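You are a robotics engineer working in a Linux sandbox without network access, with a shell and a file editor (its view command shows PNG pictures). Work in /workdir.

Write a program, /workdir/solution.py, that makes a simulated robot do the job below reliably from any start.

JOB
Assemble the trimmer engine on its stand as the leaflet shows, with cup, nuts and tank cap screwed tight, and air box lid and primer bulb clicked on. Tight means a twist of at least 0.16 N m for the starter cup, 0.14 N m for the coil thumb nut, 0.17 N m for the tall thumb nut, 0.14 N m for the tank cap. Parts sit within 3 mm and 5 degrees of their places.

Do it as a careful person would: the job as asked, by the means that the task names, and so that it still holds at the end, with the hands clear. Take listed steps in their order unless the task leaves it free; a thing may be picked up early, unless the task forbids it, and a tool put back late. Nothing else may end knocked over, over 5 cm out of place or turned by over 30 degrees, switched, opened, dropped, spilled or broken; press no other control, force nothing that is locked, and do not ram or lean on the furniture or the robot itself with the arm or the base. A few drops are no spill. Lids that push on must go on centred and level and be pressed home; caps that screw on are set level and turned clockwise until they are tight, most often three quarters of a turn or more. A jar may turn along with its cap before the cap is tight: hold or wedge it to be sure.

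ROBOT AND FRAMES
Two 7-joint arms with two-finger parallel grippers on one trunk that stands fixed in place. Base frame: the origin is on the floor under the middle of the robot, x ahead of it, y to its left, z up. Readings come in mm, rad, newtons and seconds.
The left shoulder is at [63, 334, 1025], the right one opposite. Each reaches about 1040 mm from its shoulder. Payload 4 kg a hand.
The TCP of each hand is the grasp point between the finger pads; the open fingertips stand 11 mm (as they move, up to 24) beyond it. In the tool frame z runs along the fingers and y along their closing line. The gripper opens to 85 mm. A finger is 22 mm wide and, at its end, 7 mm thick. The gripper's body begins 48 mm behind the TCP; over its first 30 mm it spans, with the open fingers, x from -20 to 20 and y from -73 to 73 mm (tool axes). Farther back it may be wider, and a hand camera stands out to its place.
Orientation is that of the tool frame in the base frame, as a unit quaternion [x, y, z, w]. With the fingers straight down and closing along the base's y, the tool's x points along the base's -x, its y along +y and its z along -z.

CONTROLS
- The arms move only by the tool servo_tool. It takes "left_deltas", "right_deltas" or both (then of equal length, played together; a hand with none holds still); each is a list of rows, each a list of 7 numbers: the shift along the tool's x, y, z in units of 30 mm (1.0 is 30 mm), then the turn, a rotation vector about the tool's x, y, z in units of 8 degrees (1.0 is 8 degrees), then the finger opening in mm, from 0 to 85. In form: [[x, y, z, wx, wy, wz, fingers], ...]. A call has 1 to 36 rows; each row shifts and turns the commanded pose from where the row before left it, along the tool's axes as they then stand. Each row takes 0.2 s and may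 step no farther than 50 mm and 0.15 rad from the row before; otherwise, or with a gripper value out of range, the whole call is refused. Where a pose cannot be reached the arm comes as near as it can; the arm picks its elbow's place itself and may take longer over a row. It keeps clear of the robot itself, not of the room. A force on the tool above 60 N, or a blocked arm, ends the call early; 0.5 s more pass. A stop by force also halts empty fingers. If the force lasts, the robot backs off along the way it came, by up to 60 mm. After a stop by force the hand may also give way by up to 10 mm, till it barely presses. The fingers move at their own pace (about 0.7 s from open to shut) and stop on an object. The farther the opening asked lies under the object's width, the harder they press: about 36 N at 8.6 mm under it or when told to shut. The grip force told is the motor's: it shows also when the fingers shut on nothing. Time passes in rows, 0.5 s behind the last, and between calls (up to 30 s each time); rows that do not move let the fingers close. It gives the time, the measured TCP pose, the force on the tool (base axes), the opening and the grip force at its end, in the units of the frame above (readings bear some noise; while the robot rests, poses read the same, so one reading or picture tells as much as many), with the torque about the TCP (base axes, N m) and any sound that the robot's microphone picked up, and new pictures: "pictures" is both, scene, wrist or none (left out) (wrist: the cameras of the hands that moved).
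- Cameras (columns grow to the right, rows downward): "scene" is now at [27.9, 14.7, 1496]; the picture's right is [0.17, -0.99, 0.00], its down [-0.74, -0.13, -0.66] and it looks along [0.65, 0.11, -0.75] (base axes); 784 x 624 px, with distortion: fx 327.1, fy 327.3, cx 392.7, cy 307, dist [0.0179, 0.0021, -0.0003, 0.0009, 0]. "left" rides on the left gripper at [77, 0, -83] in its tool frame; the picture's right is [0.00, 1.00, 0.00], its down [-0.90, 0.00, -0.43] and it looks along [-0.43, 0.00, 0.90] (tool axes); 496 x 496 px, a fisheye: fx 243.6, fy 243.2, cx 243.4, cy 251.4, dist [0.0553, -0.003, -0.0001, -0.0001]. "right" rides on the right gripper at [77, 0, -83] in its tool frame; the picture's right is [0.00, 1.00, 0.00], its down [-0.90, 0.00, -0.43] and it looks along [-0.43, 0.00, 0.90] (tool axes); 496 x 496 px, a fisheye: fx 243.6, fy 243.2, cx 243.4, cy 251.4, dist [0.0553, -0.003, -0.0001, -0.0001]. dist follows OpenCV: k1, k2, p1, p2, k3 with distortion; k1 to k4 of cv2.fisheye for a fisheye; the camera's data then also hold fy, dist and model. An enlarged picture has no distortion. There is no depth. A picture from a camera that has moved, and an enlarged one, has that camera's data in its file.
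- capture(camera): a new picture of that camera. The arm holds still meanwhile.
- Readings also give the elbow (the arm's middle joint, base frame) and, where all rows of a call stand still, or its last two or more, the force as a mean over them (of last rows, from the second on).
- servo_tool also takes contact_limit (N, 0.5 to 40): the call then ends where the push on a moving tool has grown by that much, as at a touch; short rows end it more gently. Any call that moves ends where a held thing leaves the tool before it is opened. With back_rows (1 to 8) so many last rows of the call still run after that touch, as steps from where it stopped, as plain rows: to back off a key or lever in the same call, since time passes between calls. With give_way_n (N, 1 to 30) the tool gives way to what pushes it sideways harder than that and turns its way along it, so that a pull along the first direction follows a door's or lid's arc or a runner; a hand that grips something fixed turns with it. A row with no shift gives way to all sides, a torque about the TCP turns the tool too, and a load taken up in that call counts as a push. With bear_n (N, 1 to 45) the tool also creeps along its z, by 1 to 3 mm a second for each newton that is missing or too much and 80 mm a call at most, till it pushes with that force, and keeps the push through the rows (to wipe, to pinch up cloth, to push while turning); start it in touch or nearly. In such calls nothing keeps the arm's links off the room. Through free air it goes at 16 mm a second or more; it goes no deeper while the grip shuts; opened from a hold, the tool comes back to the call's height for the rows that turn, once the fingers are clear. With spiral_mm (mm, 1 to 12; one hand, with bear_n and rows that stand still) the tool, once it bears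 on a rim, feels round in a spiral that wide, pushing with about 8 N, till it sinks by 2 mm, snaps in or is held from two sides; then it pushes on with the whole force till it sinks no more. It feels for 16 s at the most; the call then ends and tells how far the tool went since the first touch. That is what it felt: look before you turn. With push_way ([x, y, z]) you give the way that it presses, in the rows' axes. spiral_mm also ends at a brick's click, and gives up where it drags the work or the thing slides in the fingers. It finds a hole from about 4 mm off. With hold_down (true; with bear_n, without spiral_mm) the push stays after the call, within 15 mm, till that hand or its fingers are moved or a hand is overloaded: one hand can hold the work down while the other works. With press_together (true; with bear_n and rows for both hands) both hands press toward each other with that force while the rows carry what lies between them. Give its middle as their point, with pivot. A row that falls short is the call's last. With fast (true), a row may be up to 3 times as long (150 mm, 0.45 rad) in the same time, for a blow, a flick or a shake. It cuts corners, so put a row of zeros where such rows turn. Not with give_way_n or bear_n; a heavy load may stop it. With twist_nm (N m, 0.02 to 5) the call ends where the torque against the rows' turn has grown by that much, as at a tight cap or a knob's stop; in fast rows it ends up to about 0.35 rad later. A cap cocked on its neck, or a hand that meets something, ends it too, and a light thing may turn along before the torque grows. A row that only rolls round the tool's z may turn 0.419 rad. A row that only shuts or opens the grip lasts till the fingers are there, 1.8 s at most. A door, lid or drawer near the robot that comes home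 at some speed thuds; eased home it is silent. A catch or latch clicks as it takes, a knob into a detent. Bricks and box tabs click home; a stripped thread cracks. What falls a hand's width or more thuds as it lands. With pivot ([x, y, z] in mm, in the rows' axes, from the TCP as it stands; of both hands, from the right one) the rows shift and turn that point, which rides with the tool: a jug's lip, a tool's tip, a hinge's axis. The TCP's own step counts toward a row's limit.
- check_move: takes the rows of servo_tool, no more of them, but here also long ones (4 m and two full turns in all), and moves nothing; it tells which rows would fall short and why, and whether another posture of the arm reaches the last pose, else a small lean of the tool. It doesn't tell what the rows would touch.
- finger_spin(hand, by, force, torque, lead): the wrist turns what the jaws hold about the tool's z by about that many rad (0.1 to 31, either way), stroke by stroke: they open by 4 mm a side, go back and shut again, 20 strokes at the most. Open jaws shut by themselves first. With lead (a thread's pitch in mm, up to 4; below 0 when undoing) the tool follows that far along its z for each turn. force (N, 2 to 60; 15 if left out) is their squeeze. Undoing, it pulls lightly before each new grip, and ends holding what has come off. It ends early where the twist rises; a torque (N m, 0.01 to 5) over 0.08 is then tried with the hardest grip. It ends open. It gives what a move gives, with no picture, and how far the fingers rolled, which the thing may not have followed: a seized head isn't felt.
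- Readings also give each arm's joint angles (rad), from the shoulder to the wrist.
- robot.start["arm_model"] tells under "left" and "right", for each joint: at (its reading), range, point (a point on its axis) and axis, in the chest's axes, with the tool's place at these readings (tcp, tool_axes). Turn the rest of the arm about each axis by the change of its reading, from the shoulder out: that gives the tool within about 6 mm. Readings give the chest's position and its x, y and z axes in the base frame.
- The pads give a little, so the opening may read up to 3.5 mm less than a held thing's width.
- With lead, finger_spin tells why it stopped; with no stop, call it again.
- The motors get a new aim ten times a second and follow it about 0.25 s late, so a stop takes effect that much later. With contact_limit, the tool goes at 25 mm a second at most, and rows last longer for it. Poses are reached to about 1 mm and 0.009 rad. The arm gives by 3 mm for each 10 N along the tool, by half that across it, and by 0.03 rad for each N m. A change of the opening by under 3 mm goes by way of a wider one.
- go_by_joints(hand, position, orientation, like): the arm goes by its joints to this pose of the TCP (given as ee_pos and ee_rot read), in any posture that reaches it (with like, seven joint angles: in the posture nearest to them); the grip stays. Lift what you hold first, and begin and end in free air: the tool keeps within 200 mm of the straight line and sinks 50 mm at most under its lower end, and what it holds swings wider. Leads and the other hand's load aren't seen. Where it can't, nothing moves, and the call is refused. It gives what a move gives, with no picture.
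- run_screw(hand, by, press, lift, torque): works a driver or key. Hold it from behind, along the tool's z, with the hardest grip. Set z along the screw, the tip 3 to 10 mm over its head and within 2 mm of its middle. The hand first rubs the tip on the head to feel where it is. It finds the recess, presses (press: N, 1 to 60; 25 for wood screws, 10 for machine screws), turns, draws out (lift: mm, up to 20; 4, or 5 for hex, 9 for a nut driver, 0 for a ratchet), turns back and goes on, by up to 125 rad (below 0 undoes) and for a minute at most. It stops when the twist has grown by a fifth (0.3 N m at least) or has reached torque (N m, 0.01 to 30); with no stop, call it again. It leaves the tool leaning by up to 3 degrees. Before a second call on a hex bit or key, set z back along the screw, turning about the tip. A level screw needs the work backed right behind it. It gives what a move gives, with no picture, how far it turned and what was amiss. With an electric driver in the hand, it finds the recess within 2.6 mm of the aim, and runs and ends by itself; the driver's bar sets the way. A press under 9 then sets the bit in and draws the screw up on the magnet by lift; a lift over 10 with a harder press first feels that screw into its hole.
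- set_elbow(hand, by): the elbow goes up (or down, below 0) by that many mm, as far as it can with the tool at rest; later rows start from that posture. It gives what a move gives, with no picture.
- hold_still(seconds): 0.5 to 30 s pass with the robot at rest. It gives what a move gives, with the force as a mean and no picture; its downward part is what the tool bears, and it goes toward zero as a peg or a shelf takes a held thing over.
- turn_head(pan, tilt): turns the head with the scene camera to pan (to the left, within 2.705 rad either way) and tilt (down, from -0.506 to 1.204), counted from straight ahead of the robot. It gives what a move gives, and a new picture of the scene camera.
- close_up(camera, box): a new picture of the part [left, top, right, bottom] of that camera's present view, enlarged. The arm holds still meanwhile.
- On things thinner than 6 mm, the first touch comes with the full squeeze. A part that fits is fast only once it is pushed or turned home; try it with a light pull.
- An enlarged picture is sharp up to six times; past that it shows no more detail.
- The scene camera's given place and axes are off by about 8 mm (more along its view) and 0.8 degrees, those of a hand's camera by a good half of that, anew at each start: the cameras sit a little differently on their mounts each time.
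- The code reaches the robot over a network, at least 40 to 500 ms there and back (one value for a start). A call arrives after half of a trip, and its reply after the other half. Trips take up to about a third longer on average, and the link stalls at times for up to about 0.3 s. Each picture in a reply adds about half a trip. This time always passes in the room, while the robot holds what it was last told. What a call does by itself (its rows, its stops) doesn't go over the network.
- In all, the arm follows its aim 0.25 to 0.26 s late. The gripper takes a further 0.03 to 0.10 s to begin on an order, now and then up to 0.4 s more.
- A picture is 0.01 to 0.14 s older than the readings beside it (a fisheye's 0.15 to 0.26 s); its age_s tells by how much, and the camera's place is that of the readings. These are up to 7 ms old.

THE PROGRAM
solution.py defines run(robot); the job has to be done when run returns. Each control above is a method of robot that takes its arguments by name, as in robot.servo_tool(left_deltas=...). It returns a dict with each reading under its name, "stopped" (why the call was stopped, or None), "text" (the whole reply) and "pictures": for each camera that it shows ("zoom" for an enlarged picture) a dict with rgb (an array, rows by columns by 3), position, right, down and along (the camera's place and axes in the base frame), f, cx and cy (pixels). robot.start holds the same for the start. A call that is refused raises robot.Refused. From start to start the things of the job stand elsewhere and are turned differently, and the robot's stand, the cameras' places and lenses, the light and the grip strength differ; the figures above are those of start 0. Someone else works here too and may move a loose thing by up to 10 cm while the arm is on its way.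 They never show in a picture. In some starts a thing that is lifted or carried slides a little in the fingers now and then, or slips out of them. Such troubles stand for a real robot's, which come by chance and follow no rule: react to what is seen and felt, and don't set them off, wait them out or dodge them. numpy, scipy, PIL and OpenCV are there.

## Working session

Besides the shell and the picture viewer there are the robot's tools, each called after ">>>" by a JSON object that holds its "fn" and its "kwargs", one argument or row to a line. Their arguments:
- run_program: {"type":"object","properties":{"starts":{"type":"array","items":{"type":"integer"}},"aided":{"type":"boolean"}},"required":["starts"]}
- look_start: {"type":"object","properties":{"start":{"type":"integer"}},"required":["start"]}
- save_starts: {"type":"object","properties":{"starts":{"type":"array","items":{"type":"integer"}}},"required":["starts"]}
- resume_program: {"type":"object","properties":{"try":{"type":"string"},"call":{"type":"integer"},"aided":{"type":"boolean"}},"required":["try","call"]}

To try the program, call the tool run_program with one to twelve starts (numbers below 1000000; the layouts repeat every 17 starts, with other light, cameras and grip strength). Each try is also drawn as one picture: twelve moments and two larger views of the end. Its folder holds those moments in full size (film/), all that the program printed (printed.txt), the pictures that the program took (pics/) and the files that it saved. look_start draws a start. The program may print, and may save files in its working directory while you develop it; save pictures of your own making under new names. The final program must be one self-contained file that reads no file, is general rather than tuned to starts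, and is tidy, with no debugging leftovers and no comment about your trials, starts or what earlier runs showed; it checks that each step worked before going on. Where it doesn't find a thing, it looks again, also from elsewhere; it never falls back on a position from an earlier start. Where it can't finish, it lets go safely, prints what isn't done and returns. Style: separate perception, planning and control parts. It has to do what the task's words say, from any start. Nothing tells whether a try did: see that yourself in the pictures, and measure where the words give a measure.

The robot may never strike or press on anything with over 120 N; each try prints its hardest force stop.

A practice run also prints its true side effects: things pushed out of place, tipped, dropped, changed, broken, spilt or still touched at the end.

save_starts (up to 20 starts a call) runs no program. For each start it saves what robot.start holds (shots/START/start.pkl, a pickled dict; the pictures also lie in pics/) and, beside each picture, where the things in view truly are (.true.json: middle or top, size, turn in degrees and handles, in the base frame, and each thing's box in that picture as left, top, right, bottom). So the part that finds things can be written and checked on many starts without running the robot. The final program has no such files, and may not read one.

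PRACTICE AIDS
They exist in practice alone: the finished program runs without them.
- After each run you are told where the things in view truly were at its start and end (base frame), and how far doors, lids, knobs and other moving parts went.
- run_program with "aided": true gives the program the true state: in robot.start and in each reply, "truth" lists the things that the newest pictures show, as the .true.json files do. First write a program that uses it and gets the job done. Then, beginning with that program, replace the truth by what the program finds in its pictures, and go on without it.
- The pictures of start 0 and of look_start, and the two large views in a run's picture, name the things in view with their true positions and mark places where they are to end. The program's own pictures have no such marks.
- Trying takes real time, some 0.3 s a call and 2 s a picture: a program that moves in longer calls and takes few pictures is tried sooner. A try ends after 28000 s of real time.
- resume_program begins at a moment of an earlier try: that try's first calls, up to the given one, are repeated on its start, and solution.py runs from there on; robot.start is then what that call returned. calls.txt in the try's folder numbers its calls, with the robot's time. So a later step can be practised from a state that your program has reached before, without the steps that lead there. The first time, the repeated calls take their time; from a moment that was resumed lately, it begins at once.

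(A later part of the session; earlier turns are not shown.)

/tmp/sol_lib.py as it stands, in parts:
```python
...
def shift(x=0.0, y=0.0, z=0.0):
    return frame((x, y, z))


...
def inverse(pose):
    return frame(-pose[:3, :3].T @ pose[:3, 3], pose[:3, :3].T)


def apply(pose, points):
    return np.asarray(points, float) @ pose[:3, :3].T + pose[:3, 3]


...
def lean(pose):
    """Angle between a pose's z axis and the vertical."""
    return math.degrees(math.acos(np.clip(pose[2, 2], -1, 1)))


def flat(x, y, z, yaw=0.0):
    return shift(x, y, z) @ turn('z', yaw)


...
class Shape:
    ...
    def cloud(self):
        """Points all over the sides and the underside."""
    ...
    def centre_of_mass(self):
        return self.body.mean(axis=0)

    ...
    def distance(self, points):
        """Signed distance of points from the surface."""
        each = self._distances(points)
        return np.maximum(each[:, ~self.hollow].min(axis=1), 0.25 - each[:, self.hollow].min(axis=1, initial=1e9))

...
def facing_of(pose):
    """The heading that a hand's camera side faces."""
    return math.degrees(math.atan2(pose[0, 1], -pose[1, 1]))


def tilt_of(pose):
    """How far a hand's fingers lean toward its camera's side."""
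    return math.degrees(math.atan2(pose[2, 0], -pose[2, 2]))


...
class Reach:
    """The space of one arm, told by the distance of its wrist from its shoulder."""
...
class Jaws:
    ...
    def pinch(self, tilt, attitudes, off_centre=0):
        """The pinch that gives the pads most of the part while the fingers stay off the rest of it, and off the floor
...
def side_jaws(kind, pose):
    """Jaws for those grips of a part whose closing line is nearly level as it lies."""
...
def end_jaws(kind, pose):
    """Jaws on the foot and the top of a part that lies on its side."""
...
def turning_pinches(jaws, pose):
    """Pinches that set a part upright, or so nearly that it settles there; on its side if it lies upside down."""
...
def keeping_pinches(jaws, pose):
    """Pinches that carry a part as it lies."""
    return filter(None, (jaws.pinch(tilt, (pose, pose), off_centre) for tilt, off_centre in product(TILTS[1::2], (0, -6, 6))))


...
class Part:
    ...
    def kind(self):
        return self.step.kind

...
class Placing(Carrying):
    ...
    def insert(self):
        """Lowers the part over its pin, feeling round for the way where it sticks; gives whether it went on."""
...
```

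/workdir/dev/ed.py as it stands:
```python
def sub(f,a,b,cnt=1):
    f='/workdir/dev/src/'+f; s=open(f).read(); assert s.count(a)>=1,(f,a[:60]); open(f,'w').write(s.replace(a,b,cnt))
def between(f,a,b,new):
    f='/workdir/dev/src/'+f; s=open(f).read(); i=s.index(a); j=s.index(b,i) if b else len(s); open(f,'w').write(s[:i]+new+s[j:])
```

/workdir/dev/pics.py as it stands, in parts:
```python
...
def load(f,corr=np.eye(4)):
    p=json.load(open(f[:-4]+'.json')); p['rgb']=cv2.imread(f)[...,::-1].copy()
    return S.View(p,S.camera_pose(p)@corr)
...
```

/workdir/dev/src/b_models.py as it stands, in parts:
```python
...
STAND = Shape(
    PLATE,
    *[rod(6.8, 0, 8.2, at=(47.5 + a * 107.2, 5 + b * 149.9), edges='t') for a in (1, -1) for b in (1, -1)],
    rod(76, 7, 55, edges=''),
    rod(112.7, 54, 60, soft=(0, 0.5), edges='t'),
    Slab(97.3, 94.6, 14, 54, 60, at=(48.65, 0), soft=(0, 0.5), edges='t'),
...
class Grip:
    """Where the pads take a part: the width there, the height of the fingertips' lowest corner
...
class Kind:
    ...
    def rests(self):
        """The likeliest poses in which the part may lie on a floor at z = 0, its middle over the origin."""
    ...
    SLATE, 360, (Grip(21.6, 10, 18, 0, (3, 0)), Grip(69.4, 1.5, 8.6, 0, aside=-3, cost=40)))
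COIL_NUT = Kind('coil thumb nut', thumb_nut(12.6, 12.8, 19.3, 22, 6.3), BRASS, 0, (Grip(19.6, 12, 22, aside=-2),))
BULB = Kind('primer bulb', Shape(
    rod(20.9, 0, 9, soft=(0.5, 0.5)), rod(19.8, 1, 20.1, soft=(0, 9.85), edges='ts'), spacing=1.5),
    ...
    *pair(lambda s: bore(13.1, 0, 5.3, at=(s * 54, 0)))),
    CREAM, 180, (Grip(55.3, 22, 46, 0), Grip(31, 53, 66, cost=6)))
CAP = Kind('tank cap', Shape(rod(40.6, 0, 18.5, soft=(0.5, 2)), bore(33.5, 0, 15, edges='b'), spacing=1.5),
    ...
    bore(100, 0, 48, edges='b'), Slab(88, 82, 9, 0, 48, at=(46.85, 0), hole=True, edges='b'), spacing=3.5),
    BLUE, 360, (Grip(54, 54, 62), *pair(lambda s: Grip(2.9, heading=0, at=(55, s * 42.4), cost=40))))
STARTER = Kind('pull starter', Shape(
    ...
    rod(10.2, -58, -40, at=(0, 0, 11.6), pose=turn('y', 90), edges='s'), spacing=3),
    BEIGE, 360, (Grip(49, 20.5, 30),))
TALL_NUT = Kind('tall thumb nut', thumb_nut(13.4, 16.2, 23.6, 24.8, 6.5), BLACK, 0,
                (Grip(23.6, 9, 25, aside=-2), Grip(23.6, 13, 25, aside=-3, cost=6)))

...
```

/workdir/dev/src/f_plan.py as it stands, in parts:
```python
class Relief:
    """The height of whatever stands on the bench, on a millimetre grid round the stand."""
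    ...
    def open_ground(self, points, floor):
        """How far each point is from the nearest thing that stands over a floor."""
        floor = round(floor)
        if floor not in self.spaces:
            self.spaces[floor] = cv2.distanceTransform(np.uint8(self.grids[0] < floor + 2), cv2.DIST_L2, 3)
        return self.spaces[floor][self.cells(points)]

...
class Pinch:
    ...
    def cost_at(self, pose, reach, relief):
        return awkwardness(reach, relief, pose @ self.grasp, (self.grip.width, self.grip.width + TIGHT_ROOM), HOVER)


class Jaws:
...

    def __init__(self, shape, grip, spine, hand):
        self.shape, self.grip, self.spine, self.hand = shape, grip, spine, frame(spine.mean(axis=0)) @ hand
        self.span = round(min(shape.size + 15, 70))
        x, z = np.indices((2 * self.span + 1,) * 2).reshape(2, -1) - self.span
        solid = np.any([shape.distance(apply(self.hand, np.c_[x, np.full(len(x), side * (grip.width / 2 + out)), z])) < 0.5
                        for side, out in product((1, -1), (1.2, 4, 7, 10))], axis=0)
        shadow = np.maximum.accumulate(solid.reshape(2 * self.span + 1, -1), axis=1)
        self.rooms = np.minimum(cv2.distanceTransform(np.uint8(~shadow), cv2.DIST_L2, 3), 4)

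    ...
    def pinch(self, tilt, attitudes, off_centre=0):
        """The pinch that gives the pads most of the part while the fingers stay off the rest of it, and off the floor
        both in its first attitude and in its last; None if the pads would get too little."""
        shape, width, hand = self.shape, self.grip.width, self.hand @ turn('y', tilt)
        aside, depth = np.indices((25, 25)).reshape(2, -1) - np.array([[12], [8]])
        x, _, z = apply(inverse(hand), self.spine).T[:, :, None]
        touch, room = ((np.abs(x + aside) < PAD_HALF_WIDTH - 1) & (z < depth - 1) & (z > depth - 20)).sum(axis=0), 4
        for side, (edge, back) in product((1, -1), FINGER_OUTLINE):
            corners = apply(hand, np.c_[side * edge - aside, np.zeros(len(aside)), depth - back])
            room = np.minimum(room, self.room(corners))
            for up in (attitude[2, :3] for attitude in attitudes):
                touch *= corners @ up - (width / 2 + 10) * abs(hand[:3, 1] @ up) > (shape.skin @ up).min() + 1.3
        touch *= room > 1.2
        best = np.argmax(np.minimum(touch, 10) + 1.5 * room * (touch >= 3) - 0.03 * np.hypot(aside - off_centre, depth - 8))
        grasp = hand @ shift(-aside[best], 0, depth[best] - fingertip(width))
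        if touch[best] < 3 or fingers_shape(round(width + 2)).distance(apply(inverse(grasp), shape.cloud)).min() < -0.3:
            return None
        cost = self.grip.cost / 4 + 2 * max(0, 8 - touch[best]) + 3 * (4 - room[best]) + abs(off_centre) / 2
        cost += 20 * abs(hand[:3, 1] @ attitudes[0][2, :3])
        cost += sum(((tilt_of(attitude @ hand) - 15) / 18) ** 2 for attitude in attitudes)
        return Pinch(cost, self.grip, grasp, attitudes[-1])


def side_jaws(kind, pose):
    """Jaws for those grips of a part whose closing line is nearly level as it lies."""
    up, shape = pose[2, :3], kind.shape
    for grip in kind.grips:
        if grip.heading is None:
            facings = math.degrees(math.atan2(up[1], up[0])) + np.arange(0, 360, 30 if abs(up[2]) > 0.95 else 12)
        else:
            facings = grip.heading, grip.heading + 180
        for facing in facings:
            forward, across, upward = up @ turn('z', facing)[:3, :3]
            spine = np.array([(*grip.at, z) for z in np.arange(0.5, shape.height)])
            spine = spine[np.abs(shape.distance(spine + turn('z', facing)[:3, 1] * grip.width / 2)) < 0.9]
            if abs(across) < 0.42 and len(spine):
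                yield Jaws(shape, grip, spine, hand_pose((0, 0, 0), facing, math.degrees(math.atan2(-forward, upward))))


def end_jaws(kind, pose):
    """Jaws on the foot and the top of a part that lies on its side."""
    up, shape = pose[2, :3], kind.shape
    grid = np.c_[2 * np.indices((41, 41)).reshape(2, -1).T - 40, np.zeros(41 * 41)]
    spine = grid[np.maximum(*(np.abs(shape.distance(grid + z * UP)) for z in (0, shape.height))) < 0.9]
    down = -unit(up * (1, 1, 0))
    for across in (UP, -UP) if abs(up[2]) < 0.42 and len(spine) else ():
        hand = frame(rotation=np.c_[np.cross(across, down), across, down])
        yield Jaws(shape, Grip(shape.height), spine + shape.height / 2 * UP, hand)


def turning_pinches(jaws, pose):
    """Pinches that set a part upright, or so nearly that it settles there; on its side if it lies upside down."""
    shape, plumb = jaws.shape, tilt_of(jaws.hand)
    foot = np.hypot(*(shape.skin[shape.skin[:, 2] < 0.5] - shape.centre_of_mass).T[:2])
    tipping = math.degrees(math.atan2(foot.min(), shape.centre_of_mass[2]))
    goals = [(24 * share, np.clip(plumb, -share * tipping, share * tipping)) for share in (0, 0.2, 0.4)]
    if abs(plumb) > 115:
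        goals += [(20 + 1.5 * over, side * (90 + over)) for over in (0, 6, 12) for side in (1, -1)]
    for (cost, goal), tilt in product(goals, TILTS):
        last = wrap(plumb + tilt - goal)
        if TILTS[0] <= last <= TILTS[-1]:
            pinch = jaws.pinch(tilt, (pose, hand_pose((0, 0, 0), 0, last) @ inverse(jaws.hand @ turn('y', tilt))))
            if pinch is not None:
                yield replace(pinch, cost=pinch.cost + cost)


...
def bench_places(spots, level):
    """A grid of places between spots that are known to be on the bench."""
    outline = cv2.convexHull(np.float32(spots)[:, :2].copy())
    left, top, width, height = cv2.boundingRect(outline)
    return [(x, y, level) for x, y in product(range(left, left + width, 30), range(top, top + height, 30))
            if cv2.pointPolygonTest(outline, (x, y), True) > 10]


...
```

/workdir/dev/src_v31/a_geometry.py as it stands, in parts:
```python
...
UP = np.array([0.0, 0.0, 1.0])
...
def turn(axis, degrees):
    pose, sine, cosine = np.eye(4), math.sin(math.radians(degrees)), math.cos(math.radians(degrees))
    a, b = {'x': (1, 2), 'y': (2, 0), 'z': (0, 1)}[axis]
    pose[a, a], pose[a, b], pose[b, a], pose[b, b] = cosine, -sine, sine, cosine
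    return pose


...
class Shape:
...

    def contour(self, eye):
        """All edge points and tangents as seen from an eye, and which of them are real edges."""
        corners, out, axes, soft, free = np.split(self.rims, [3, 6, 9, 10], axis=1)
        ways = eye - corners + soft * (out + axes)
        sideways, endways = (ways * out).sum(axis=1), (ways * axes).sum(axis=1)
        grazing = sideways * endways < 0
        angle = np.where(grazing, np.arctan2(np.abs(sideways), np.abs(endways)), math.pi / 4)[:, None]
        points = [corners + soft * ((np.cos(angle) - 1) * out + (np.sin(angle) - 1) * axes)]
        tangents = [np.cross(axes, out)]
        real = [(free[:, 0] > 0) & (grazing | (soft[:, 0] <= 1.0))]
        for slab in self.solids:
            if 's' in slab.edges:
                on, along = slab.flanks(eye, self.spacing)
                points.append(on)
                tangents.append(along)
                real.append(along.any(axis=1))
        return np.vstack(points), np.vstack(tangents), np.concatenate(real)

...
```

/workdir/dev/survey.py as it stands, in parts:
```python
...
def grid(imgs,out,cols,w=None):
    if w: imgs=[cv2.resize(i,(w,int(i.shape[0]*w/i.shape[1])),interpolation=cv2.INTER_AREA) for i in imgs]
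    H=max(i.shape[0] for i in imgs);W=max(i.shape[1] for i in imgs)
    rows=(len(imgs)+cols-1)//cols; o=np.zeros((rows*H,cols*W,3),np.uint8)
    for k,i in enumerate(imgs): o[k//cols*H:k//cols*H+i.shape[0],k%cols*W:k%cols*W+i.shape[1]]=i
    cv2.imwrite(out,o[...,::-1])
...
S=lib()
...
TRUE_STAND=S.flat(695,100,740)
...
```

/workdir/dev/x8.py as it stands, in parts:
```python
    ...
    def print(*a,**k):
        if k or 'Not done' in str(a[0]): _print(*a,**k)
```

```bash
cd /workdir/dev && cat > t2.py <<'E'
from survey import *
import sys
for k in (S.COVER,S.TANK,S.COIL,S.STARTER,S.LID):
  for rest in k.rests[1:]:
    pose=S.flat(600,300,740,20)@rest
    J=list(S.side_jaws(k,pose)); E=list(S.end_jaws(k,pose))
    T=[p for j in J for p in S.turning_pinches(j,pose)]; K=[p for j in J+E for p in S.keeping_pinches(j,pose)]
    print(k.name,(-rest[2,:3]).round(2),'com',S.apply(rest,k.shape.centre_of_mass)[2].round(),'jaws',len(J),len(E),'turn',len(T),sorted({(round(p.grip.width),round(S.tilt_of(pose@p.grasp)),round(S.tilt_of(p.attitude@p.grasp))) for p in T})[:8],'keep',len(K),sorted({(round(p.grip.width)) for p in K}),flush=True)
E
python3 t2.py
```

```text
fan cover [-0. -0. -1.] com 38.0 jaws 16 0 turn 504 [(54, -36, -36), (54, -30, -30), (54, -24, -24), (54, -18, -18), (54, -12, -12), (54, -6, -6), (54, 0, 0), (54, 6, 6)] keep 252 [54]
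fan cover [-0.72  0.7  -0.  ] com 57.0 jaws 10 2 turn 45 [(54, 54, -36), (54, 54, -34), (54, 54, -32), (54, 60, -30), (54, 60, -28), (54, 60, -26), (54, 66, -24), (54, 66, -22)] keep 30 [54]
fan cover [-0.72 -0.7  -0.  ] com 57.0 jaws 10 2 turn 45 [(54, 54, -36), (54, 54, -34), (54, 54, -32), (54, 60, -30), (54, 60, -28), (54, 60, -26), (54, 66, -24), (54, 66, -22)] keep 30 [54]
fan cover [-0.9   0.43 -0.  ] com 59.0 jaws 10 2 turn 39 [(54, 54, -36), (54, 54, -34), (54, 54, -32), (54, 60, -30), (54, 60, -28), (54, 60, -26), (54, 66, -24), (54, 66, -22)] keep 27 [54]
fan cover [-0.9  -0.43 -0.  ] com 59.0 jaws 10 2 turn 39 [(54, 54, -36), (54, 54, -34), (54, 54, -32), (54, 60, -30), (54, 60, -28), (54, 60, -26), (54, 66, -24), (54, 66, -22)] keep 27 [54]
fuel tank [ 0. -1. -0.] com 28.0 jaws 10 2 turn 100 [(31, -36, 44), (31, -36, 49), (31, -36, 54), (31, -30, 50), (31, -30, 55), (31, -30, 60), (31, -24, 56), (31, -24, 61)] keep 177 [31, 66]
fuel tank [ 0.   -0.76  0.65] com 37.0 jaws 10 0 turn 0 [] keep 0 []
fuel tank [-0.  0.  1.] com 40.0 jaws 14 0 turn 30 [(55, -36, 42), (55, -36, 48), (55, -36, 54), (55, -30, 48), (55, -30, 54), (55, -30, 60), (55, -24, 54), (55, -24, 60)] keep 44 [55]
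fuel tank [-0.18 -0.55  0.82] com 42.0 jaws 14 0 turn 0 [] keep 0 []
fuel tank [-0.18  0.55  0.82] com 42.0 jaws 14 0 turn 0 [] keep 0 []
ignition coil [-0. -0.  1.] com 12.0 jaws 4 0 turn 48 [(69, -36, 42), (69, -36, 48), (69, -36, 54), (69, -30, 48), (69, -30, 54), (69, -30, 60), (69, -24, 54), (69, -24, 60)] keep 54 [69]
ignition coil [-0.82  0.    0.58] com 18.0 jaws 4 0 turn 78 [(69, -36, -13), (69, -36, -7), (69, -36, -1), (69, -30, -7), (69, -30, -1), (69, -30, 5), (69, -24, -1), (69, -24, 5)] keep 54 [69]
ignition coil [ 1. -0. -0.] com 19.0 jaws 4 2 turn 48 [(22, -36, 36), (22, -36, 45), (22, -36, 54), (22, -30, 42), (22, -30, 51), (22, -30, 60), (22, -24, 48), (22, -24, 57)] keep 141 [19, 22, 69]
ignition coil [ 0.88 -0.48 -0.  ] com 21.0 jaws 0 2 turn 0 [] keep 54 [19]
ignition coil [ 0.88  0.48 -0.  ] com 21.0 jaws 0 2 turn 0 [] keep 54 [19]
pull starter [ 0. -0.  1.] com 18.0 jaws 12 0 turn 0 [] keep 0 []
pull starter [ 0.86 -0.51 -0.  ] com 46.0 jaws 10 2 turn 100 [(49, -36, 46), (49, -36, 50), (49, -36, 54), (49, -30, 52), (49, -30, 56), (49, -30, 60), (49, -24, 58), (49, -24, 62)] keep 146 [32, 49]
pull starter [ 0.86  0.51 -0.  ] com 46.0 jaws 10 2 turn 100 [(49, -36, 46), (49, -36, 50), (49, -36, 54), (49, -30, 52), (49, -30, 56), (49, -30, 60), (49, -24, 58), (49, -24, 62)] keep 146 [32, 49]
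pull starter [ 0.96 -0.28 -0.  ] com 46.0 jaws 10 2 turn 100 [(49, -36, 46), (49, -36, 50), (49, -36, 54), (49, -30, 52), (49, -30, 56), (49, -30, 60), (49, -24, 58), (49, -24, 62)] keep 148 [32, 49]
pull starter [ 0.96  0.28 -0.  ] com 46.0 jaws 10 2 turn 100 [(49, -36, 46), (49, -36, 50), (49, -36, 54), (49, -30, 52), (49, -30, 56), (49, -30, 60), (49, -24, 58), (49, -24, 62)] keep 148 [32, 49]
air box lid [-0. -0. -1.] com 13.0 jaws 4 0 turn 216 [(56, -36, -36), (56, -30, -30), (56, -24, -24), (56, -18, -18), (56, -12, -12), (56, -6, -6), (56, 0, 0), (56, 6, 6)] keep 108 [56, 68]
air box lid [ 0. -1. -0.] com 28.0 jaws 2 2 turn 30 [(68, -36, 28), (68, -36, 41), (68, -36, 54), (68, -30, 34), (68, -30, 47), (68, -30, 60), (68, -24, 40), (68, -24, 53)] keep 108 [20, 68]
air box lid [-1.  0. -0.] com 34.0 jaws 2 2 turn 30 [(56, -36, 28), (56, -36, 41), (56, -36, 54), (56, -30, 34), (56, -30, 47), (56, -30, 60), (56, -24, 40), (56, -24, 53)] keep 108 [20, 56]
air box lid [ 0.71  0.71 -0.  ] com 39.0 jaws 0 2 turn 0 [] keep 54 [20]
air box lid [-0.71  0.71 -0.  ] com 39.0 jaws 0 2 turn 0 [] keep 54 [20]
```

```bash
cd /workdir/dev && cat > /tmp/e2.py <<'E'
import sys; sys.path.insert(0,'/workdir/dev')
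from ed import *
sub('f_plan.py',"""    foot = np.hypot(*(shape.skin[shape.skin[:, 2] < 0.5] - shape.centre_of_mass).T[:2])
    tipping = math.degrees(math.atan2(foot.min(), shape.centre_of_mass[2]))
""","""    foot = ConvexHull((shape.skin[shape.skin[:, 2] < 0.5] - shape.centre_of_mass)[:, :2])
    tipping = math.degrees(math.atan2(-foot.equations[:, 2].max(), shape.centre_of_mass[2]))
""")
sub('f_plan.py',"if abs(across) < 0.42 and len(spine):","if abs(across) < 0.5 and len(spine):")
sub('b_models.py',"Grip(31, 53, 66, cost=6)))","Grip(31, 53, 66, cost=6), Grip(81.3, heading=90, cost=80)))")
sub('b_models.py',"(Grip(49, 20.5, 30),))","(Grip(49, 20.5, 30), Grip(48.4, heading=0, at=(-61.9, 0), cost=80)))")
sub('b_models.py',"s * 42.4), cost=40)","s * 42.4), cost=80)")
E
python3 /tmp/e2.py; sed -i 's/k.rests\[1:\]/[r for r in k.rests if S.lean(r)>100]/' t2.py; python3 t2.py;  time timeout 500 python3 tright.py 0 4 12 14 15
```

```text
fan cover [ 0. -0.  1.] com 25.0 jaws 16 0 turn 0 [] keep 0 []
fuel tank [ 0.   -0.76  0.65] com 37.0 jaws 16 0 turn 63 [(81, -36, -8), (81, -36, -2), (81, -36, 4), (81, -30, -2), (81, -30, 4), (81, -30, 10), (81, -24, 4), (81, -24, 10)] keep 33 [81]
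fuel tank [-0.  0.  1.] com 40.0 jaws 16 0 turn 30 [(55, -36, 42), (55, -36, 48), (55, -36, 54), (55, -30, 48), (55, -30, 54), (55, -30, 60), (55, -24, 54), (55, -24, 60)] keep 44 [55]
fuel tank [-0.18 -0.55  0.82] com 42.0 jaws 24 0 turn 51 [(81, -36, 8), (81, -36, 14), (81, -36, 20), (81, -30, 14), (81, -30, 20), (81, -30, 26), (81, -24, 20), (81, -24, 26)] keep 33 [81]
fuel tank [-0.18  0.55  0.82] com 42.0 jaws 24 0 turn 51 [(81, -36, 8), (81, -36, 14), (81, -36, 20), (81, -30, 14), (81, -30, 20), (81, -30, 26), (81, -24, 20), (81, -24, 26)] keep 33 [81]
ignition coil [-0. -0.  1.] com 12.0 jaws 4 0 turn 48 [(69, -36, 42), (69, -36, 48), (69, -36, 54), (69, -30, 48), (69, -30, 54), (69, -30, 60), (69, -24, 54), (69, -24, 60)] keep 54 [69]
ignition coil [-0.82  0.    0.58] com 18.0 jaws 4 0 turn 80 [(69, -36, -13), (69, -36, -7), (69, -36, -1), (69, -36, 62), (69, -30, -7), (69, -30, -1), (69, -30, 5), (69, -24, -1)] keep 54 [69]
pull starter [ 0. -0.  1.] com 18.0 jaws 14 0 turn 41 [(48, -36, 42), (48, -36, 48), (48, -36, 54), (48, -30, 48), (48, -30, 54), (48, -30, 60), (48, -24, 54), (48, -24, 60)] keep 49 [48]
air box lid [-0. -0.  1.] com 7.0 jaws 4 0 turn 96 [(56, -36, 42), (56, -36, 48), (56, -36, 54), (56, -30, 48), (56, -30, 54), (56, -30, 60), (56, -24, 54), (56, -24, 60)] keep 108 [56, 68]
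ition coil 180 3s r69:-29>59(90) l21:-17>44(27)  | r69:-29>59(90) l21:-17>44(27)  | r69:-29>59(90) l21:-17>44(27) 
ition coil 125 5s l69:0>35(90) r19:18>18(90) l21:-24>38(27)  | l69:29>29(125) r69:18>-17(90) l21:29>-32(27)  | l69:0>35(90) r19:18>18(90) l21:-24>38(27) 
ition coil 90 2s r21:-29>32(27)  | l21:29>-32(27)  | l21:-29>32(27) 
ition coil 90 2s r21:-24>38(27)  | l19:17>17(90) r21:-11>50(27)  | r21:-17>44(27) 
ition coil 90 1s r21:-12>50(27)  | r21:-24>38(27)  | r21:29>-32(27) 
fuel tank 90 9s l66:29>29(90) r31:-29>41(19)  | l66:29>29(90) l31:-24>47(19)  | l31:6>6(90) r31:48>-23(19) 
fuel tank 130 6s l81:29>-10(90) r31:41>-29(19)  | l81:6>40(96) l31:-35>41(19)  | NONE
fuel tank 180 12s l55:6>6(180) l55:-36>42(102) l55:-36>47(19)  | l55:18>18(180) r55:-36>54(90) l31:-29>41(19)  | l55:18>18(180) r55:-36>54(90) l31:-29>41(19) 
fuel tank 145 7s NONE | l81:-17>38(90) l31:-35>35(19)  | NONE
fuel tank 145 9s l81:-5>44(96) l31:-35>41(19)  | NONE | NONE
fan cover 180 11s NONE | NONE | NONE
fan cover 90 10s l54:48>-31(11)  | NONE | NONE
fan cover 90 13s NONE | NONE | NONE
fan cover 90 13s r54:54>-36(0)  | NONE | NONE
fan cover 90 14s NONE | NONE | NONE
ll starter 180 24s l48:48>-29(102) l31:6>6(102) r49:65>-9(28)  | l48:29>29(180) l48:42>-36(102) l48:18>18(102) r48:54>-19(28)  | r48:48>-36(96) r49:41>-25(28) 
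ll starter 90 5s r49:29>-31(28)  | r49:-11>49(28)  | r49:29>-31(28) 
ll starter 90 4s r49:36>-25(28)  | r49:-12>49(28)  | r49:-5>55(28) 
ll starter 90 7s r49:29>-31(28)  | r49:29>-31(28)  | r49:-11>49(28) 
ll starter 90 3s r49:29>-31(28)  | r49:-29>31(28)  | r49:-5>55(28) 
real	4m4.341s
user	7m8.646s
sys	0m51.280s
```

```bash
cd /workdir/dev && cat > /tmp/e3.py <<'E'
import sys; sys.path.insert(0,'/workdir/dev')
from ed import *
sub('f_plan.py',"""        self.span = round(min(shape.size + 15, 70))
""","""        self.surface, self.span = shape.cloud[shape.distance(shape.cloud) < 1], round(min(shape.size + 15, 70))
""")
sub('f_plan.py',"apply(inverse(grasp), shape.cloud)).min() < -0.3","apply(inverse(grasp), self.surface)).min() < -0.3")
E
python3 /tmp/e3.py; cat > t3.py <<'E'
from survey import *
lay=pickle.load(open('layouts.pkl','rb'))
reaches={'left':S.Reach((60,330,1025)),'right':S.Reach((60,-330,1025))}
i=14; kind=S.COVER
for r in (0,2):
  rest=kind.rests[r]; rng=np.random.default_rng(100*i+r)
  for trial in range(3):
    lf,P=lay[rng.integers(17)]; places=[S.apply(p,x.kind.shape.middle*(1,1,0)) for p,x in zip(P,S.STEPS)]
    P=[TRUE_STAND@S.shift(*x.seat) if j<i else p for j,(x,p) in enumerate(zip(S.STEPS,P))]
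    things=[(S.STAND,TRUE_STAND),(S.LEAFLET,lf)]+[(x.kind.shape,p) for j,(x,p) in enumerate(zip(S.STEPS,P)) if j!=i]
    rel=S.Relief(things,TRUE_STAND); bp=np.array(S.bench_places([*places,*S.apply(TRUE_STAND,S.STAND.hulls[0])],740))
    pose=S.flat(*places[i],rng.uniform(0,360))@rest
    room=rel.open_ground(bp,740); 
    J=list(S.side_jaws(kind,pose)); T=[p for j in J for p in S.turning_pinches(j,pose)]; K=[p for j in J for p in S.keeping_pinches(j,pose)]
    print(places[i].round(),kind.shape.size,'usable',(room>kind.shape.size+15).sum(),len(bp),'T',len(T),sum(p.cost_at(pose,R,rel)<1e9 for p in T for R in reaches.values()),'K',len(K),sum(p.cost_at(pose,R,rel)<1e9 for p in K for R in reaches.values()),sorted({round(S.tilt_of(pose@p.grasp)) for p in K}),sorted({round(S.facing_of(pose@p.grasp)/20)*20 for p in K}), bp[room>kind.shape.size+15][:,:2].tolist()[:8])
E
python3 t3.py
```

```text
[772. 368. 740.] 86.59540032287508 usable 49 256 T 0 0 K 0 0 [] [] [[541, 323], [541, 353], [541, 383], [541, 413], [541, 443], [571, -247], [571, -217], [571, -187]]
[766. 358. 740.] 86.59540032287508 usable 52 244 T 0 0 K 0 0 [] [] [[555, -175], [555, -145], [555, 365], [555, 395], [555, 425], [555, 455], [585, -205], [585, -175]]
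[766. 375. 740.] 86.59540032287508 usable 44 257 T 0 0 K 0 0 [] [] [[545, 321], [545, 351], [545, 381], [545, 411], [575, -219], [575, -189], [575, -159], [575, 351]]
[765. 373. 740.] 86.59540032287508 usable 57 261 T 55 2 K 30 0 [54, 66] [-20] [[546, -225], [546, -195], [546, -165], [546, -135], [576, -255], [576, -225], [576, -195], [576, -165]]
[765. 341. 740.] 86.59540032287508 usable 39 258 T 55 0 K 30 0 [54, 66] [100] [[549, 353], [549, 383], [579, 353], [579, 383], [579, 413], [579, 443], [609, -157], [609, 383]]
[766. 358. 740.] 86.59540032287508 usable 52 244 T 55 0 K 30 0 [54, 66] [-140] [[555, -175], [555, -145], [555, 365], [555, 395], [555, 425], [555, 455], [585, -205], [585, -175]]
```

```bash
cd /workdir/dev && cat > t4.py <<'E'
from survey import *
k=S.COVER
for r in (2,0):
  pose=S.flat(600,300,740,20)@k.rests[r]
  J=list(S.side_jaws(k,pose))
  j=J[0] if r==2 else J[-1]
  print(j.grip, j.spine[:,2], S.tilt_of(j.hand), (pose@j.hand).round(2))
  c=j.span
  for z in range(c-40,c+30,4): print(''.join('#' if v==0 else '%d'%v for v in j.rooms[c-45:c+45,z]))
  print([ (t, j.pinch(t,(pose,pose)) is not None) for t in S.TILTS])
E
python3 t4.py
```

```text
Grip(width=54, low=54, high=62, heading=None, at=(0.0, 0.0), aside=0.0, cost=0.0) [ 0.5 47.5 48.5 52.5 53.5 54.5 55.5 56.5 57.5 58.5 59.5 60.5 61.5] -90.0 [[ -0.94  -0.34   0.   613.98]
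 [ -0.34   0.94   0.   320.26]
 [  0.     0.    -1.   792.8 ]
 [  0.     0.     0.     1.  ]]
4444444444444444444444444444444444444443210###############################################
4444444444444444444444444444444444444443210###############################################
4444444444444444444444444444444444444443210###############################################
4444444444444444444444444444444444444443210###############################################
4444444444444444444444444444444444444443210###############################################
4444444444444444444444444444444444444443210###############################################
4444444444444444444444444444444444444443210###############################################
4444444444444444444444444444444444444443210###############################################
4444444444444444444444444444444444444443210###############################################
4444444444444444444444444444444444444443210###############################################
4444444444444444444444444444444444444443210###############################################
4444444444444444444444444444444444444443210###############################################
4444444444444444444444444444444444444443210###############################################
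4444444444444444444444444444444444444443210###############################################
4444444444444444444444444444444444444443210###############################################
4444444444444444444444444444444444444443210###############################################
4444444444444444444444444444444444444443210###############################################
4444444444444444444444444444444444444443210###############################################
[(-36, False), (-30, False), (-24, False), (-18, False), (-12, False), (-6, False), (0, False), (6, False), (12, False), (18, False), (24, False), (30, False), (36, False), (42, False), (48, True), (54, True), (60, True), (66, True)]
Grip(width=2.9, low=0.0, high=0.0, heading=0, at=(55, -42.4), aside=0.0, cost=80) [ 0.5  1.5  2.5  3.5  4.5  5.5  6.5  7.5  8.5  9.5 10.5 11.5 12.5 13.5 14.5 15.5 16.5 17.5 18.5 19.5 20.5 21.5 22.5 23.5 24.5 25.5 26.5 27.5 28.5 29.5 30.5 31.5 32.5
 33.5 34.5 35.5 36.5 37.5 38.5 39.5 40.5 41.5 42.5 43.5 44.5 45.5 46.5 47.5 48.5 49.5 50.5 51.5 52.5] -180.0 [[ -0.94  -0.34   0.   582.05]
 [ -0.34   0.94  -0.   248.35]
 [  0.    -0.    -1.   775.9 ]
 [  0.     0.     0.     1.  ]]
444444444444444444444444444444444444444444444444444444444444444444444444444444444444444444
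444444444444444444444444444444444444444444444444444444444444444444444444444444444444444444
444444444444444444444444444444444444444444444444444444444444444444444444444444444444444444
000000000000000000000000000000000000000000123444444444444444444444444444432211111111122344
##########################################0123444444444444444444444444443210#########01234
##########################################0123444444444444444444444444443210#########01234
##########################################0123444444444444444444444444443210#########01234
##########################################0123444444444444444444444444443210#########01234
##########################################0123444444444444444444444444443210#########01234
##########################################0123444444444444444444444444443210#########01234
##########################################0123444444444444444444444444443210#########01234
##########################################0123444444444444444444444444443210#########01234
##########################################0123444444444444444444444444443210#########01234
##########################################0123444444444444444444444444443210#########01234
##########################################0123444444444444444444444444443210#########01234
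##########################################0111111111111111111111111111111110#########01234
#####################################################################################01234
#####################################################################################01234
[(-36, False), (-30, False), (-24, False), (-18, False), (-12, False), (-6, False), (0, False), (6, False), (12, False), (18, False), (24, False), (30, False), (36, False), (42, False), (48, False), (54, False), (60, False), (66, False)]
```

```bash
cd /workdir/dev && cat > /tmp/e4.py <<'E'
import sys; sys.path.insert(0,'/workdir/dev')
from ed import *
sub('f_plan.py',"out)), z])) < 0.5","out)), z])) < 0.2")
sub('f_plan.py',"""            spine = spine[np.abs(shape.distance(spine + turn('z', facing)[:3, 1] * grip.width / 2)) < 0.9]
""","""            spine = spine[shape.between_faces(spine, turn('z', facing)[:3, 1], grip.width)]
""")
sub('f_plan.py',"""    grid = np.c_[2 * np.indices((41, 41)).reshape(2, -1).T - 40, np.zeros(41 * 41)]
    spine = grid[np.maximum(*(np.abs(shape.distance(grid + z * UP)) for z in (0, shape.height))) < 0.9]
""","""    grid = np.c_[2 * np.indices((41, 41)).reshape(2, -1).T - 40, np.full(41 * 41, shape.height / 2)]
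    spine = grid[shape.between_faces(grid, UP, shape.height)]
""")
sub('f_plan.py',"spine + shape.height / 2 * UP, hand)","spine, hand)")
sub('a_geometry.py',"""    def contour(self, eye):""","""    def between_faces(self, points, across, width):
        \"\"\"Which points lie midway between two outer faces that are a width apart along a direction.\"\"\"
        return np.all([beyond * self.distance(points + side * (width / 2 + beyond) * across) > 0
                       for side, beyond in product((1, -1), (0.9, -0.9))], axis=0)

    def contour(self, eye):""")
E
python3 /tmp/e4.py; time timeout 570 python3 tright.py 0
```

```text
flywheel 180 2s NONE | NONE | NONE
flywheel 90 1s l34:29>-28(31)  | l34:-29>28(31)  | l34:29>-28(31) 
tarter cup 180 8s l35:-35>54(90) r35:0>61(28)  | l35:-30>54(96) r35:18>18(96) l35:-17>49(28)  | l35:-36>48(96) r35:-5>62(28) 
tarter cup 90 2s l35:30>-31(28)  | l35:-29>31(28)  | r35:29>-31(28) 
oil spacer 90 3s l10:18>18(90) l14:-12>56(22)  | r14:-12>56(22)  | l14:-12>56(22) 
ition coil 180 2s r69:-29>59(90) l21:-17>44(27)  | r69:-29>59(90) l21:-17>44(27)  | r69:-29>59(90) l21:-17>44(27) 
ition coil 125 4s l69:0>35(90) r21:6>6(90) r21:-18>44(27)  | r21:-5>29(90) r21:-29>32(27)  | l69:0>35(90) r21:6>6(90) r21:-18>44(27) 
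ition coil 90 2s r21:-29>32(27)  | l21:29>-32(27)  | l21:-29>32(27) 
ition coil 90 1s r21:-24>38(27)  | l19:17>17(90) r21:-11>50(27)  | r21:-17>44(27) 
ition coil 90 1s r21:-12>50(27)  | r21:-24>38(27)  | r21:29>-32(27) 
 thumb nut 180 4s r19:48>-30(102) r19:-36>56(10)  | NONE | l19:48>-29(102) r19:-29>62(10) 
 thumb nut 76 4s l19:35>-34(5)  | r19:35>-34(5)  | l19:-36>39(0) 
 thumb nut 90 5s r19:-29>50(10)  | l19:-24>56(10)  | r22:18>18(90) r19:-36>49(5) 
rimer bulb 90 3s r21:-36>33(20)  | r21:-29>39(20)  | r21:-36>33(20) 
rimer bulb 180 13s r21:-36>54(90) l21:-36>33(20)  | r21:-36>54(90) l21:-29>39(20)  | r21:-36>54(90) l21:-29>39(20) 
air filter 90 1s l54:42>-21(27)  | l54:29>-33(27)  | r18:18>18(90) r54:-29>33(27) 
air filter 90 1s r42:-18>45(27)  | r42:-12>51(27)  | r18:18>18(90) r42:-29>33(27) 
ir box lid 180 4s l67:41>-36(102) r67:-29>46(26)  | r55:-29>54(96) l55:-29>40(26)  | l67:54>-36(90) r67:-17>46(26) 
ir box lid 90 1s r67:-24>40(26)  | r67:-29>34(26)  | r67:-29>34(26) 
ir box lid 90 2s r55:36>-28(26)  | r55:18>18(90) r55:29>-34(26)  | r55:-24>40(26) 
ir box lid 90 0s NONE | l20:29>29(90) NONE | NONE
ir box lid 90 0s NONE | NONE | NONE
tank mount 111 2s l21:6>6(111) r21:-29>57(24)  | l21:-29>57(24)  | l21:-29>57(24) 
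tank mount 90 3s l21:36>-30(24)  | l21:36>-30(24)  | l12:42>-24(24) 
tank mount 180 13s l21:42>-35(102) l19:-6>-6(102) l12:-17>60(24)  | r21:59>-29(90) l21:-17>48(24)  | l21:42>-35(102) r21:48>-30(24) 
fuel tank 90 7s l66:29>29(90) r31:-18>53(19)  | l66:29>29(90) l31:-24>47(19)  | l31:6>6(90) r31:48>-23(19) 
fuel tank 130 5s l81:29>-10(90) r31:41>-29(19)  | l81:6>40(96) l31:-35>41(19)  | NONE
fuel tank 180 10s l55:6>6(180) l55:-36>42(102) l55:-36>47(19)  | l55:18>18(180) r55:-36>54(90) l31:-29>41(19)  | l55:18>18(180) r55:-36>54(90) l31:-29>41(19) 
fuel tank 145 5s NONE | l81:-17>38(90) l31:-35>35(19)  | NONE
fuel tank 145 6s l81:-5>44(96) l31:-35>41(19)  | NONE | NONE
tank cap 180 8s l41:-36>42(102) l41:-35>42(24)  | l41:48>-36(96) l41:35>-35(24)  | l41:42>-36(102) r41:53>-24(24) 
tank cap 90 3s l41:36>-29(24)  | l41:-29>35(24)  | l41:36>-29(24) 
fan cover 180 9s NONE | NONE | NONE
fan cover 90 7s l54:36>-32(22)  | l54:-18>50(22)  | NONE
fan cover 90 7s NONE | l54:-24>44(22)  | l54:36>-32(22) 
fan cover 90 9s r54:54>-36(0)  | NONE | l54:-24>44(22) 
fan cover 90 11s l54:-29>38(22)  | NONE | l54:18>18(90) r54:59>-29(0) 
ll starter 180 19s l48:48>-29(102) NONE | l48:29>29(180) l48:42>-36(102) l48:18>18(102) r48:54>-19(28)  | r48:48>-36(96) r49:41>-25(28) 
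ll starter 90 3s r49:29>-31(28)  | r49:-11>49(28)  | r49:29>-31(28) 
ll starter 90 3s r49:36>-25(28)  | r49:-12>49(28)  | r49:-5>55(28) 
ll starter 90 5s r49:29>-31(28)  | r49:29>-31(28)  | r49:-11>49(28) 
ll starter 90 4s r49:29>-31(28)  | r49:36>-25(28)  | r49:-5>55(28) 
 thumb nut 180 6s l23:48>-35(96) r23:-36>60(0)  | r23:47>-36(96) l23:-29>61(4)  | r23:42>-35(102) r23:-29>63(9) 
 thumb nut 73 8s r23:35>-32(4)  | r23:35>-32(4)  | r23:41>-26(4) 
 thumb nut 90 9s r24:18>18(90) l23:54>-36(0)  | r24:18>18(90) r23:-29>59(0)  | r23:48>-33(9) 
real	5m45.655s
user	10m40.645s
sys	0m34.216s
```

```bash
cd /workdir/dev && sed -i 's/for r in (2,0)/for r in (0,)/' t4.py && python3 t4.py | tail -20; cat >> t4.py <<'E'
print([(round(p.grip.width),round(S.tilt_of(pose@p.grasp)),round(S.tilt_of(p.attitude@p.grasp))) for p in S.turning_pinches(j,pose)])
k=S.COIL_NUT; pose=S.flat(600,300,740,20)@[r for r in k.rests if S.lean(r)>170][0]
j=list(S.side_jaws(k,pose))[0]
print([(round(p.grip.width),round(S.tilt_of(pose@p.grasp)),round(S.tilt_of(p.attitude@p.grasp))) for p in S.turning_pinches(j,pose)])
print([ (t, j.pinch(t,(pose,pose)) is not None) for t in S.TILTS])
E
python3 t4.py | tail -3
```

```text
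 [  0.     0.     0.     1.  ]]
444444444444444444444444444444444444444444444444444444444444444444444444444444444444444444
444444444444444444444444444444444444444444444444444444444444444444444444444444444444444444
444444444444444444444444444444444444444444444444444444444444444444444444444444444444444444
333333333333333333444444444444444444444444444444444444444444444444444444444443333333444444
##################01234444444444444444444444444444444444444444444444444443210#######012344
###################0123444444444444444444444444444444444444444444444444443210#######012344
###################0123444444444444444444444444444444444444444444444444443210#######012344
###################0123444444444444444444444444444444444444444444444444443210#######012344
###################0123444444444444444444444444444444444444444444444444443210#######012344
###################0123444444444444444444444444444444444444444444444444443210#######012344
###################0123444444444444444444444444444444444444444444444444443210#######012344
###################0123444444444444444444444444444444444444444444444444443210#######012344
###################0123444444444444444444444444444444444444444444444444443210#######012344
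###################0123444444444444444444444444444444444444444444444444443210#######012344
###################0123444444444444444444444444444444444444444444444444443210#######012344
###################0123444444444444444444444444444444444444444444444444443210#######012344
###################0000000000000000000000000000000000000000000000000000000000#######012344
####################################################################################012344
[(-36, False), (-30, False), (-24, False), (-18, False), (-12, False), (-6, False), (0, False), (6, False), (12, False), (18, False), (24, False), (30, False), (36, False), (42, False), (48, False), (54, False), (60, False), (66, False)]
[]
[(20, 60, -24), (20, 66, -18), (20, -12, 66), (20, 54, -24), (20, 60, -18), (20, 66, -12)]
[(-36, True), (-30, True), (-24, True), (-18, True), (-12, True), (-6, True), (0, True), (6, True), (12, True), (18, True), (24, True), (30, True), (36, True), (42, True), (48, True), (54, True), (60, True), (66, True)]
```

```bash
cd /workdir/dev && cat > /tmp/e5.py <<'E'
import sys; sys.path.insert(0,'/workdir/dev')
from ed import *
sub('f_plan.py',"shape.distance(shape.cloud) < 1]","shape.distance(shape.cloud) < 0.2]")
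sub('b_models.py',"BRASS, 0, (Grip(19.6, 12, 22, aside=-2),))","BRASS, 0,\n                (Grip(19.6, 12, 22, aside=-2), Grip(12.6, cost=20)))")
sub('b_models.py',"Grip(23.6, 13, 25, aside=-3, cost=6)))","Grip(23.6, 13, 25, aside=-3, cost=6), Grip(13.4, cost=20)))")
E
python3 /tmp/e5.py; time timeout 570 python3 tright.py 0 5 14 16
```

```text
 thumb nut 180 18s l12:-36>54(90) r22:18>18(90) r19:-29>50(10)  | l12:-36>54(90) r22:18>18(90) r19:-29>50(10)  | r12:-36>54(90) l19:-36>44(10) 
 thumb nut 76 5s l19:35>-34(5)  | r19:35>-34(5)  | l19:-36>39(0) 
 thumb nut 90 7s r19:-29>50(10)  | l19:-24>56(10)  | r22:18>18(90) r19:-36>49(5) 
fan cover 180 30s l2:18>18(180) r2:-29>59(90) l54:-29>38(22)  | l2:18>18(180) r2:-29>59(90) l54:-24>44(22)  | l2:18>18(180) r2:-29>59(90) NONE
fan cover 90 6s l54:36>-32(22)  | l54:-18>50(22)  | NONE
fan cover 90 7s NONE | l54:-24>44(22)  | l54:36>-32(22) 
fan cover 90 8s r54:54>-36(0)  | NONE | l54:-24>44(22) 
fan cover 90 10s l54:-29>38(22)  | NONE | l54:18>18(90) r54:59>-29(0) 
 thumb nut 180 12s l13:53>-36(90) r23:-36>54(0)  | r13:53>-36(90) r23:-36>45(9)  | r13:42>-35(102) r23:-29>63(9) 
 thumb nut 73 8s r23:35>-32(4)  | r23:35>-32(4)  | r23:41>-26(4) 
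 thumb nut 90 10s r24:18>18(90) l23:54>-36(0)  | r24:18>18(90) r23:-29>59(0)  | r23:48>-33(9) 
real	3m12.640s
user	5m37.566s
sys	0m23.339s
```

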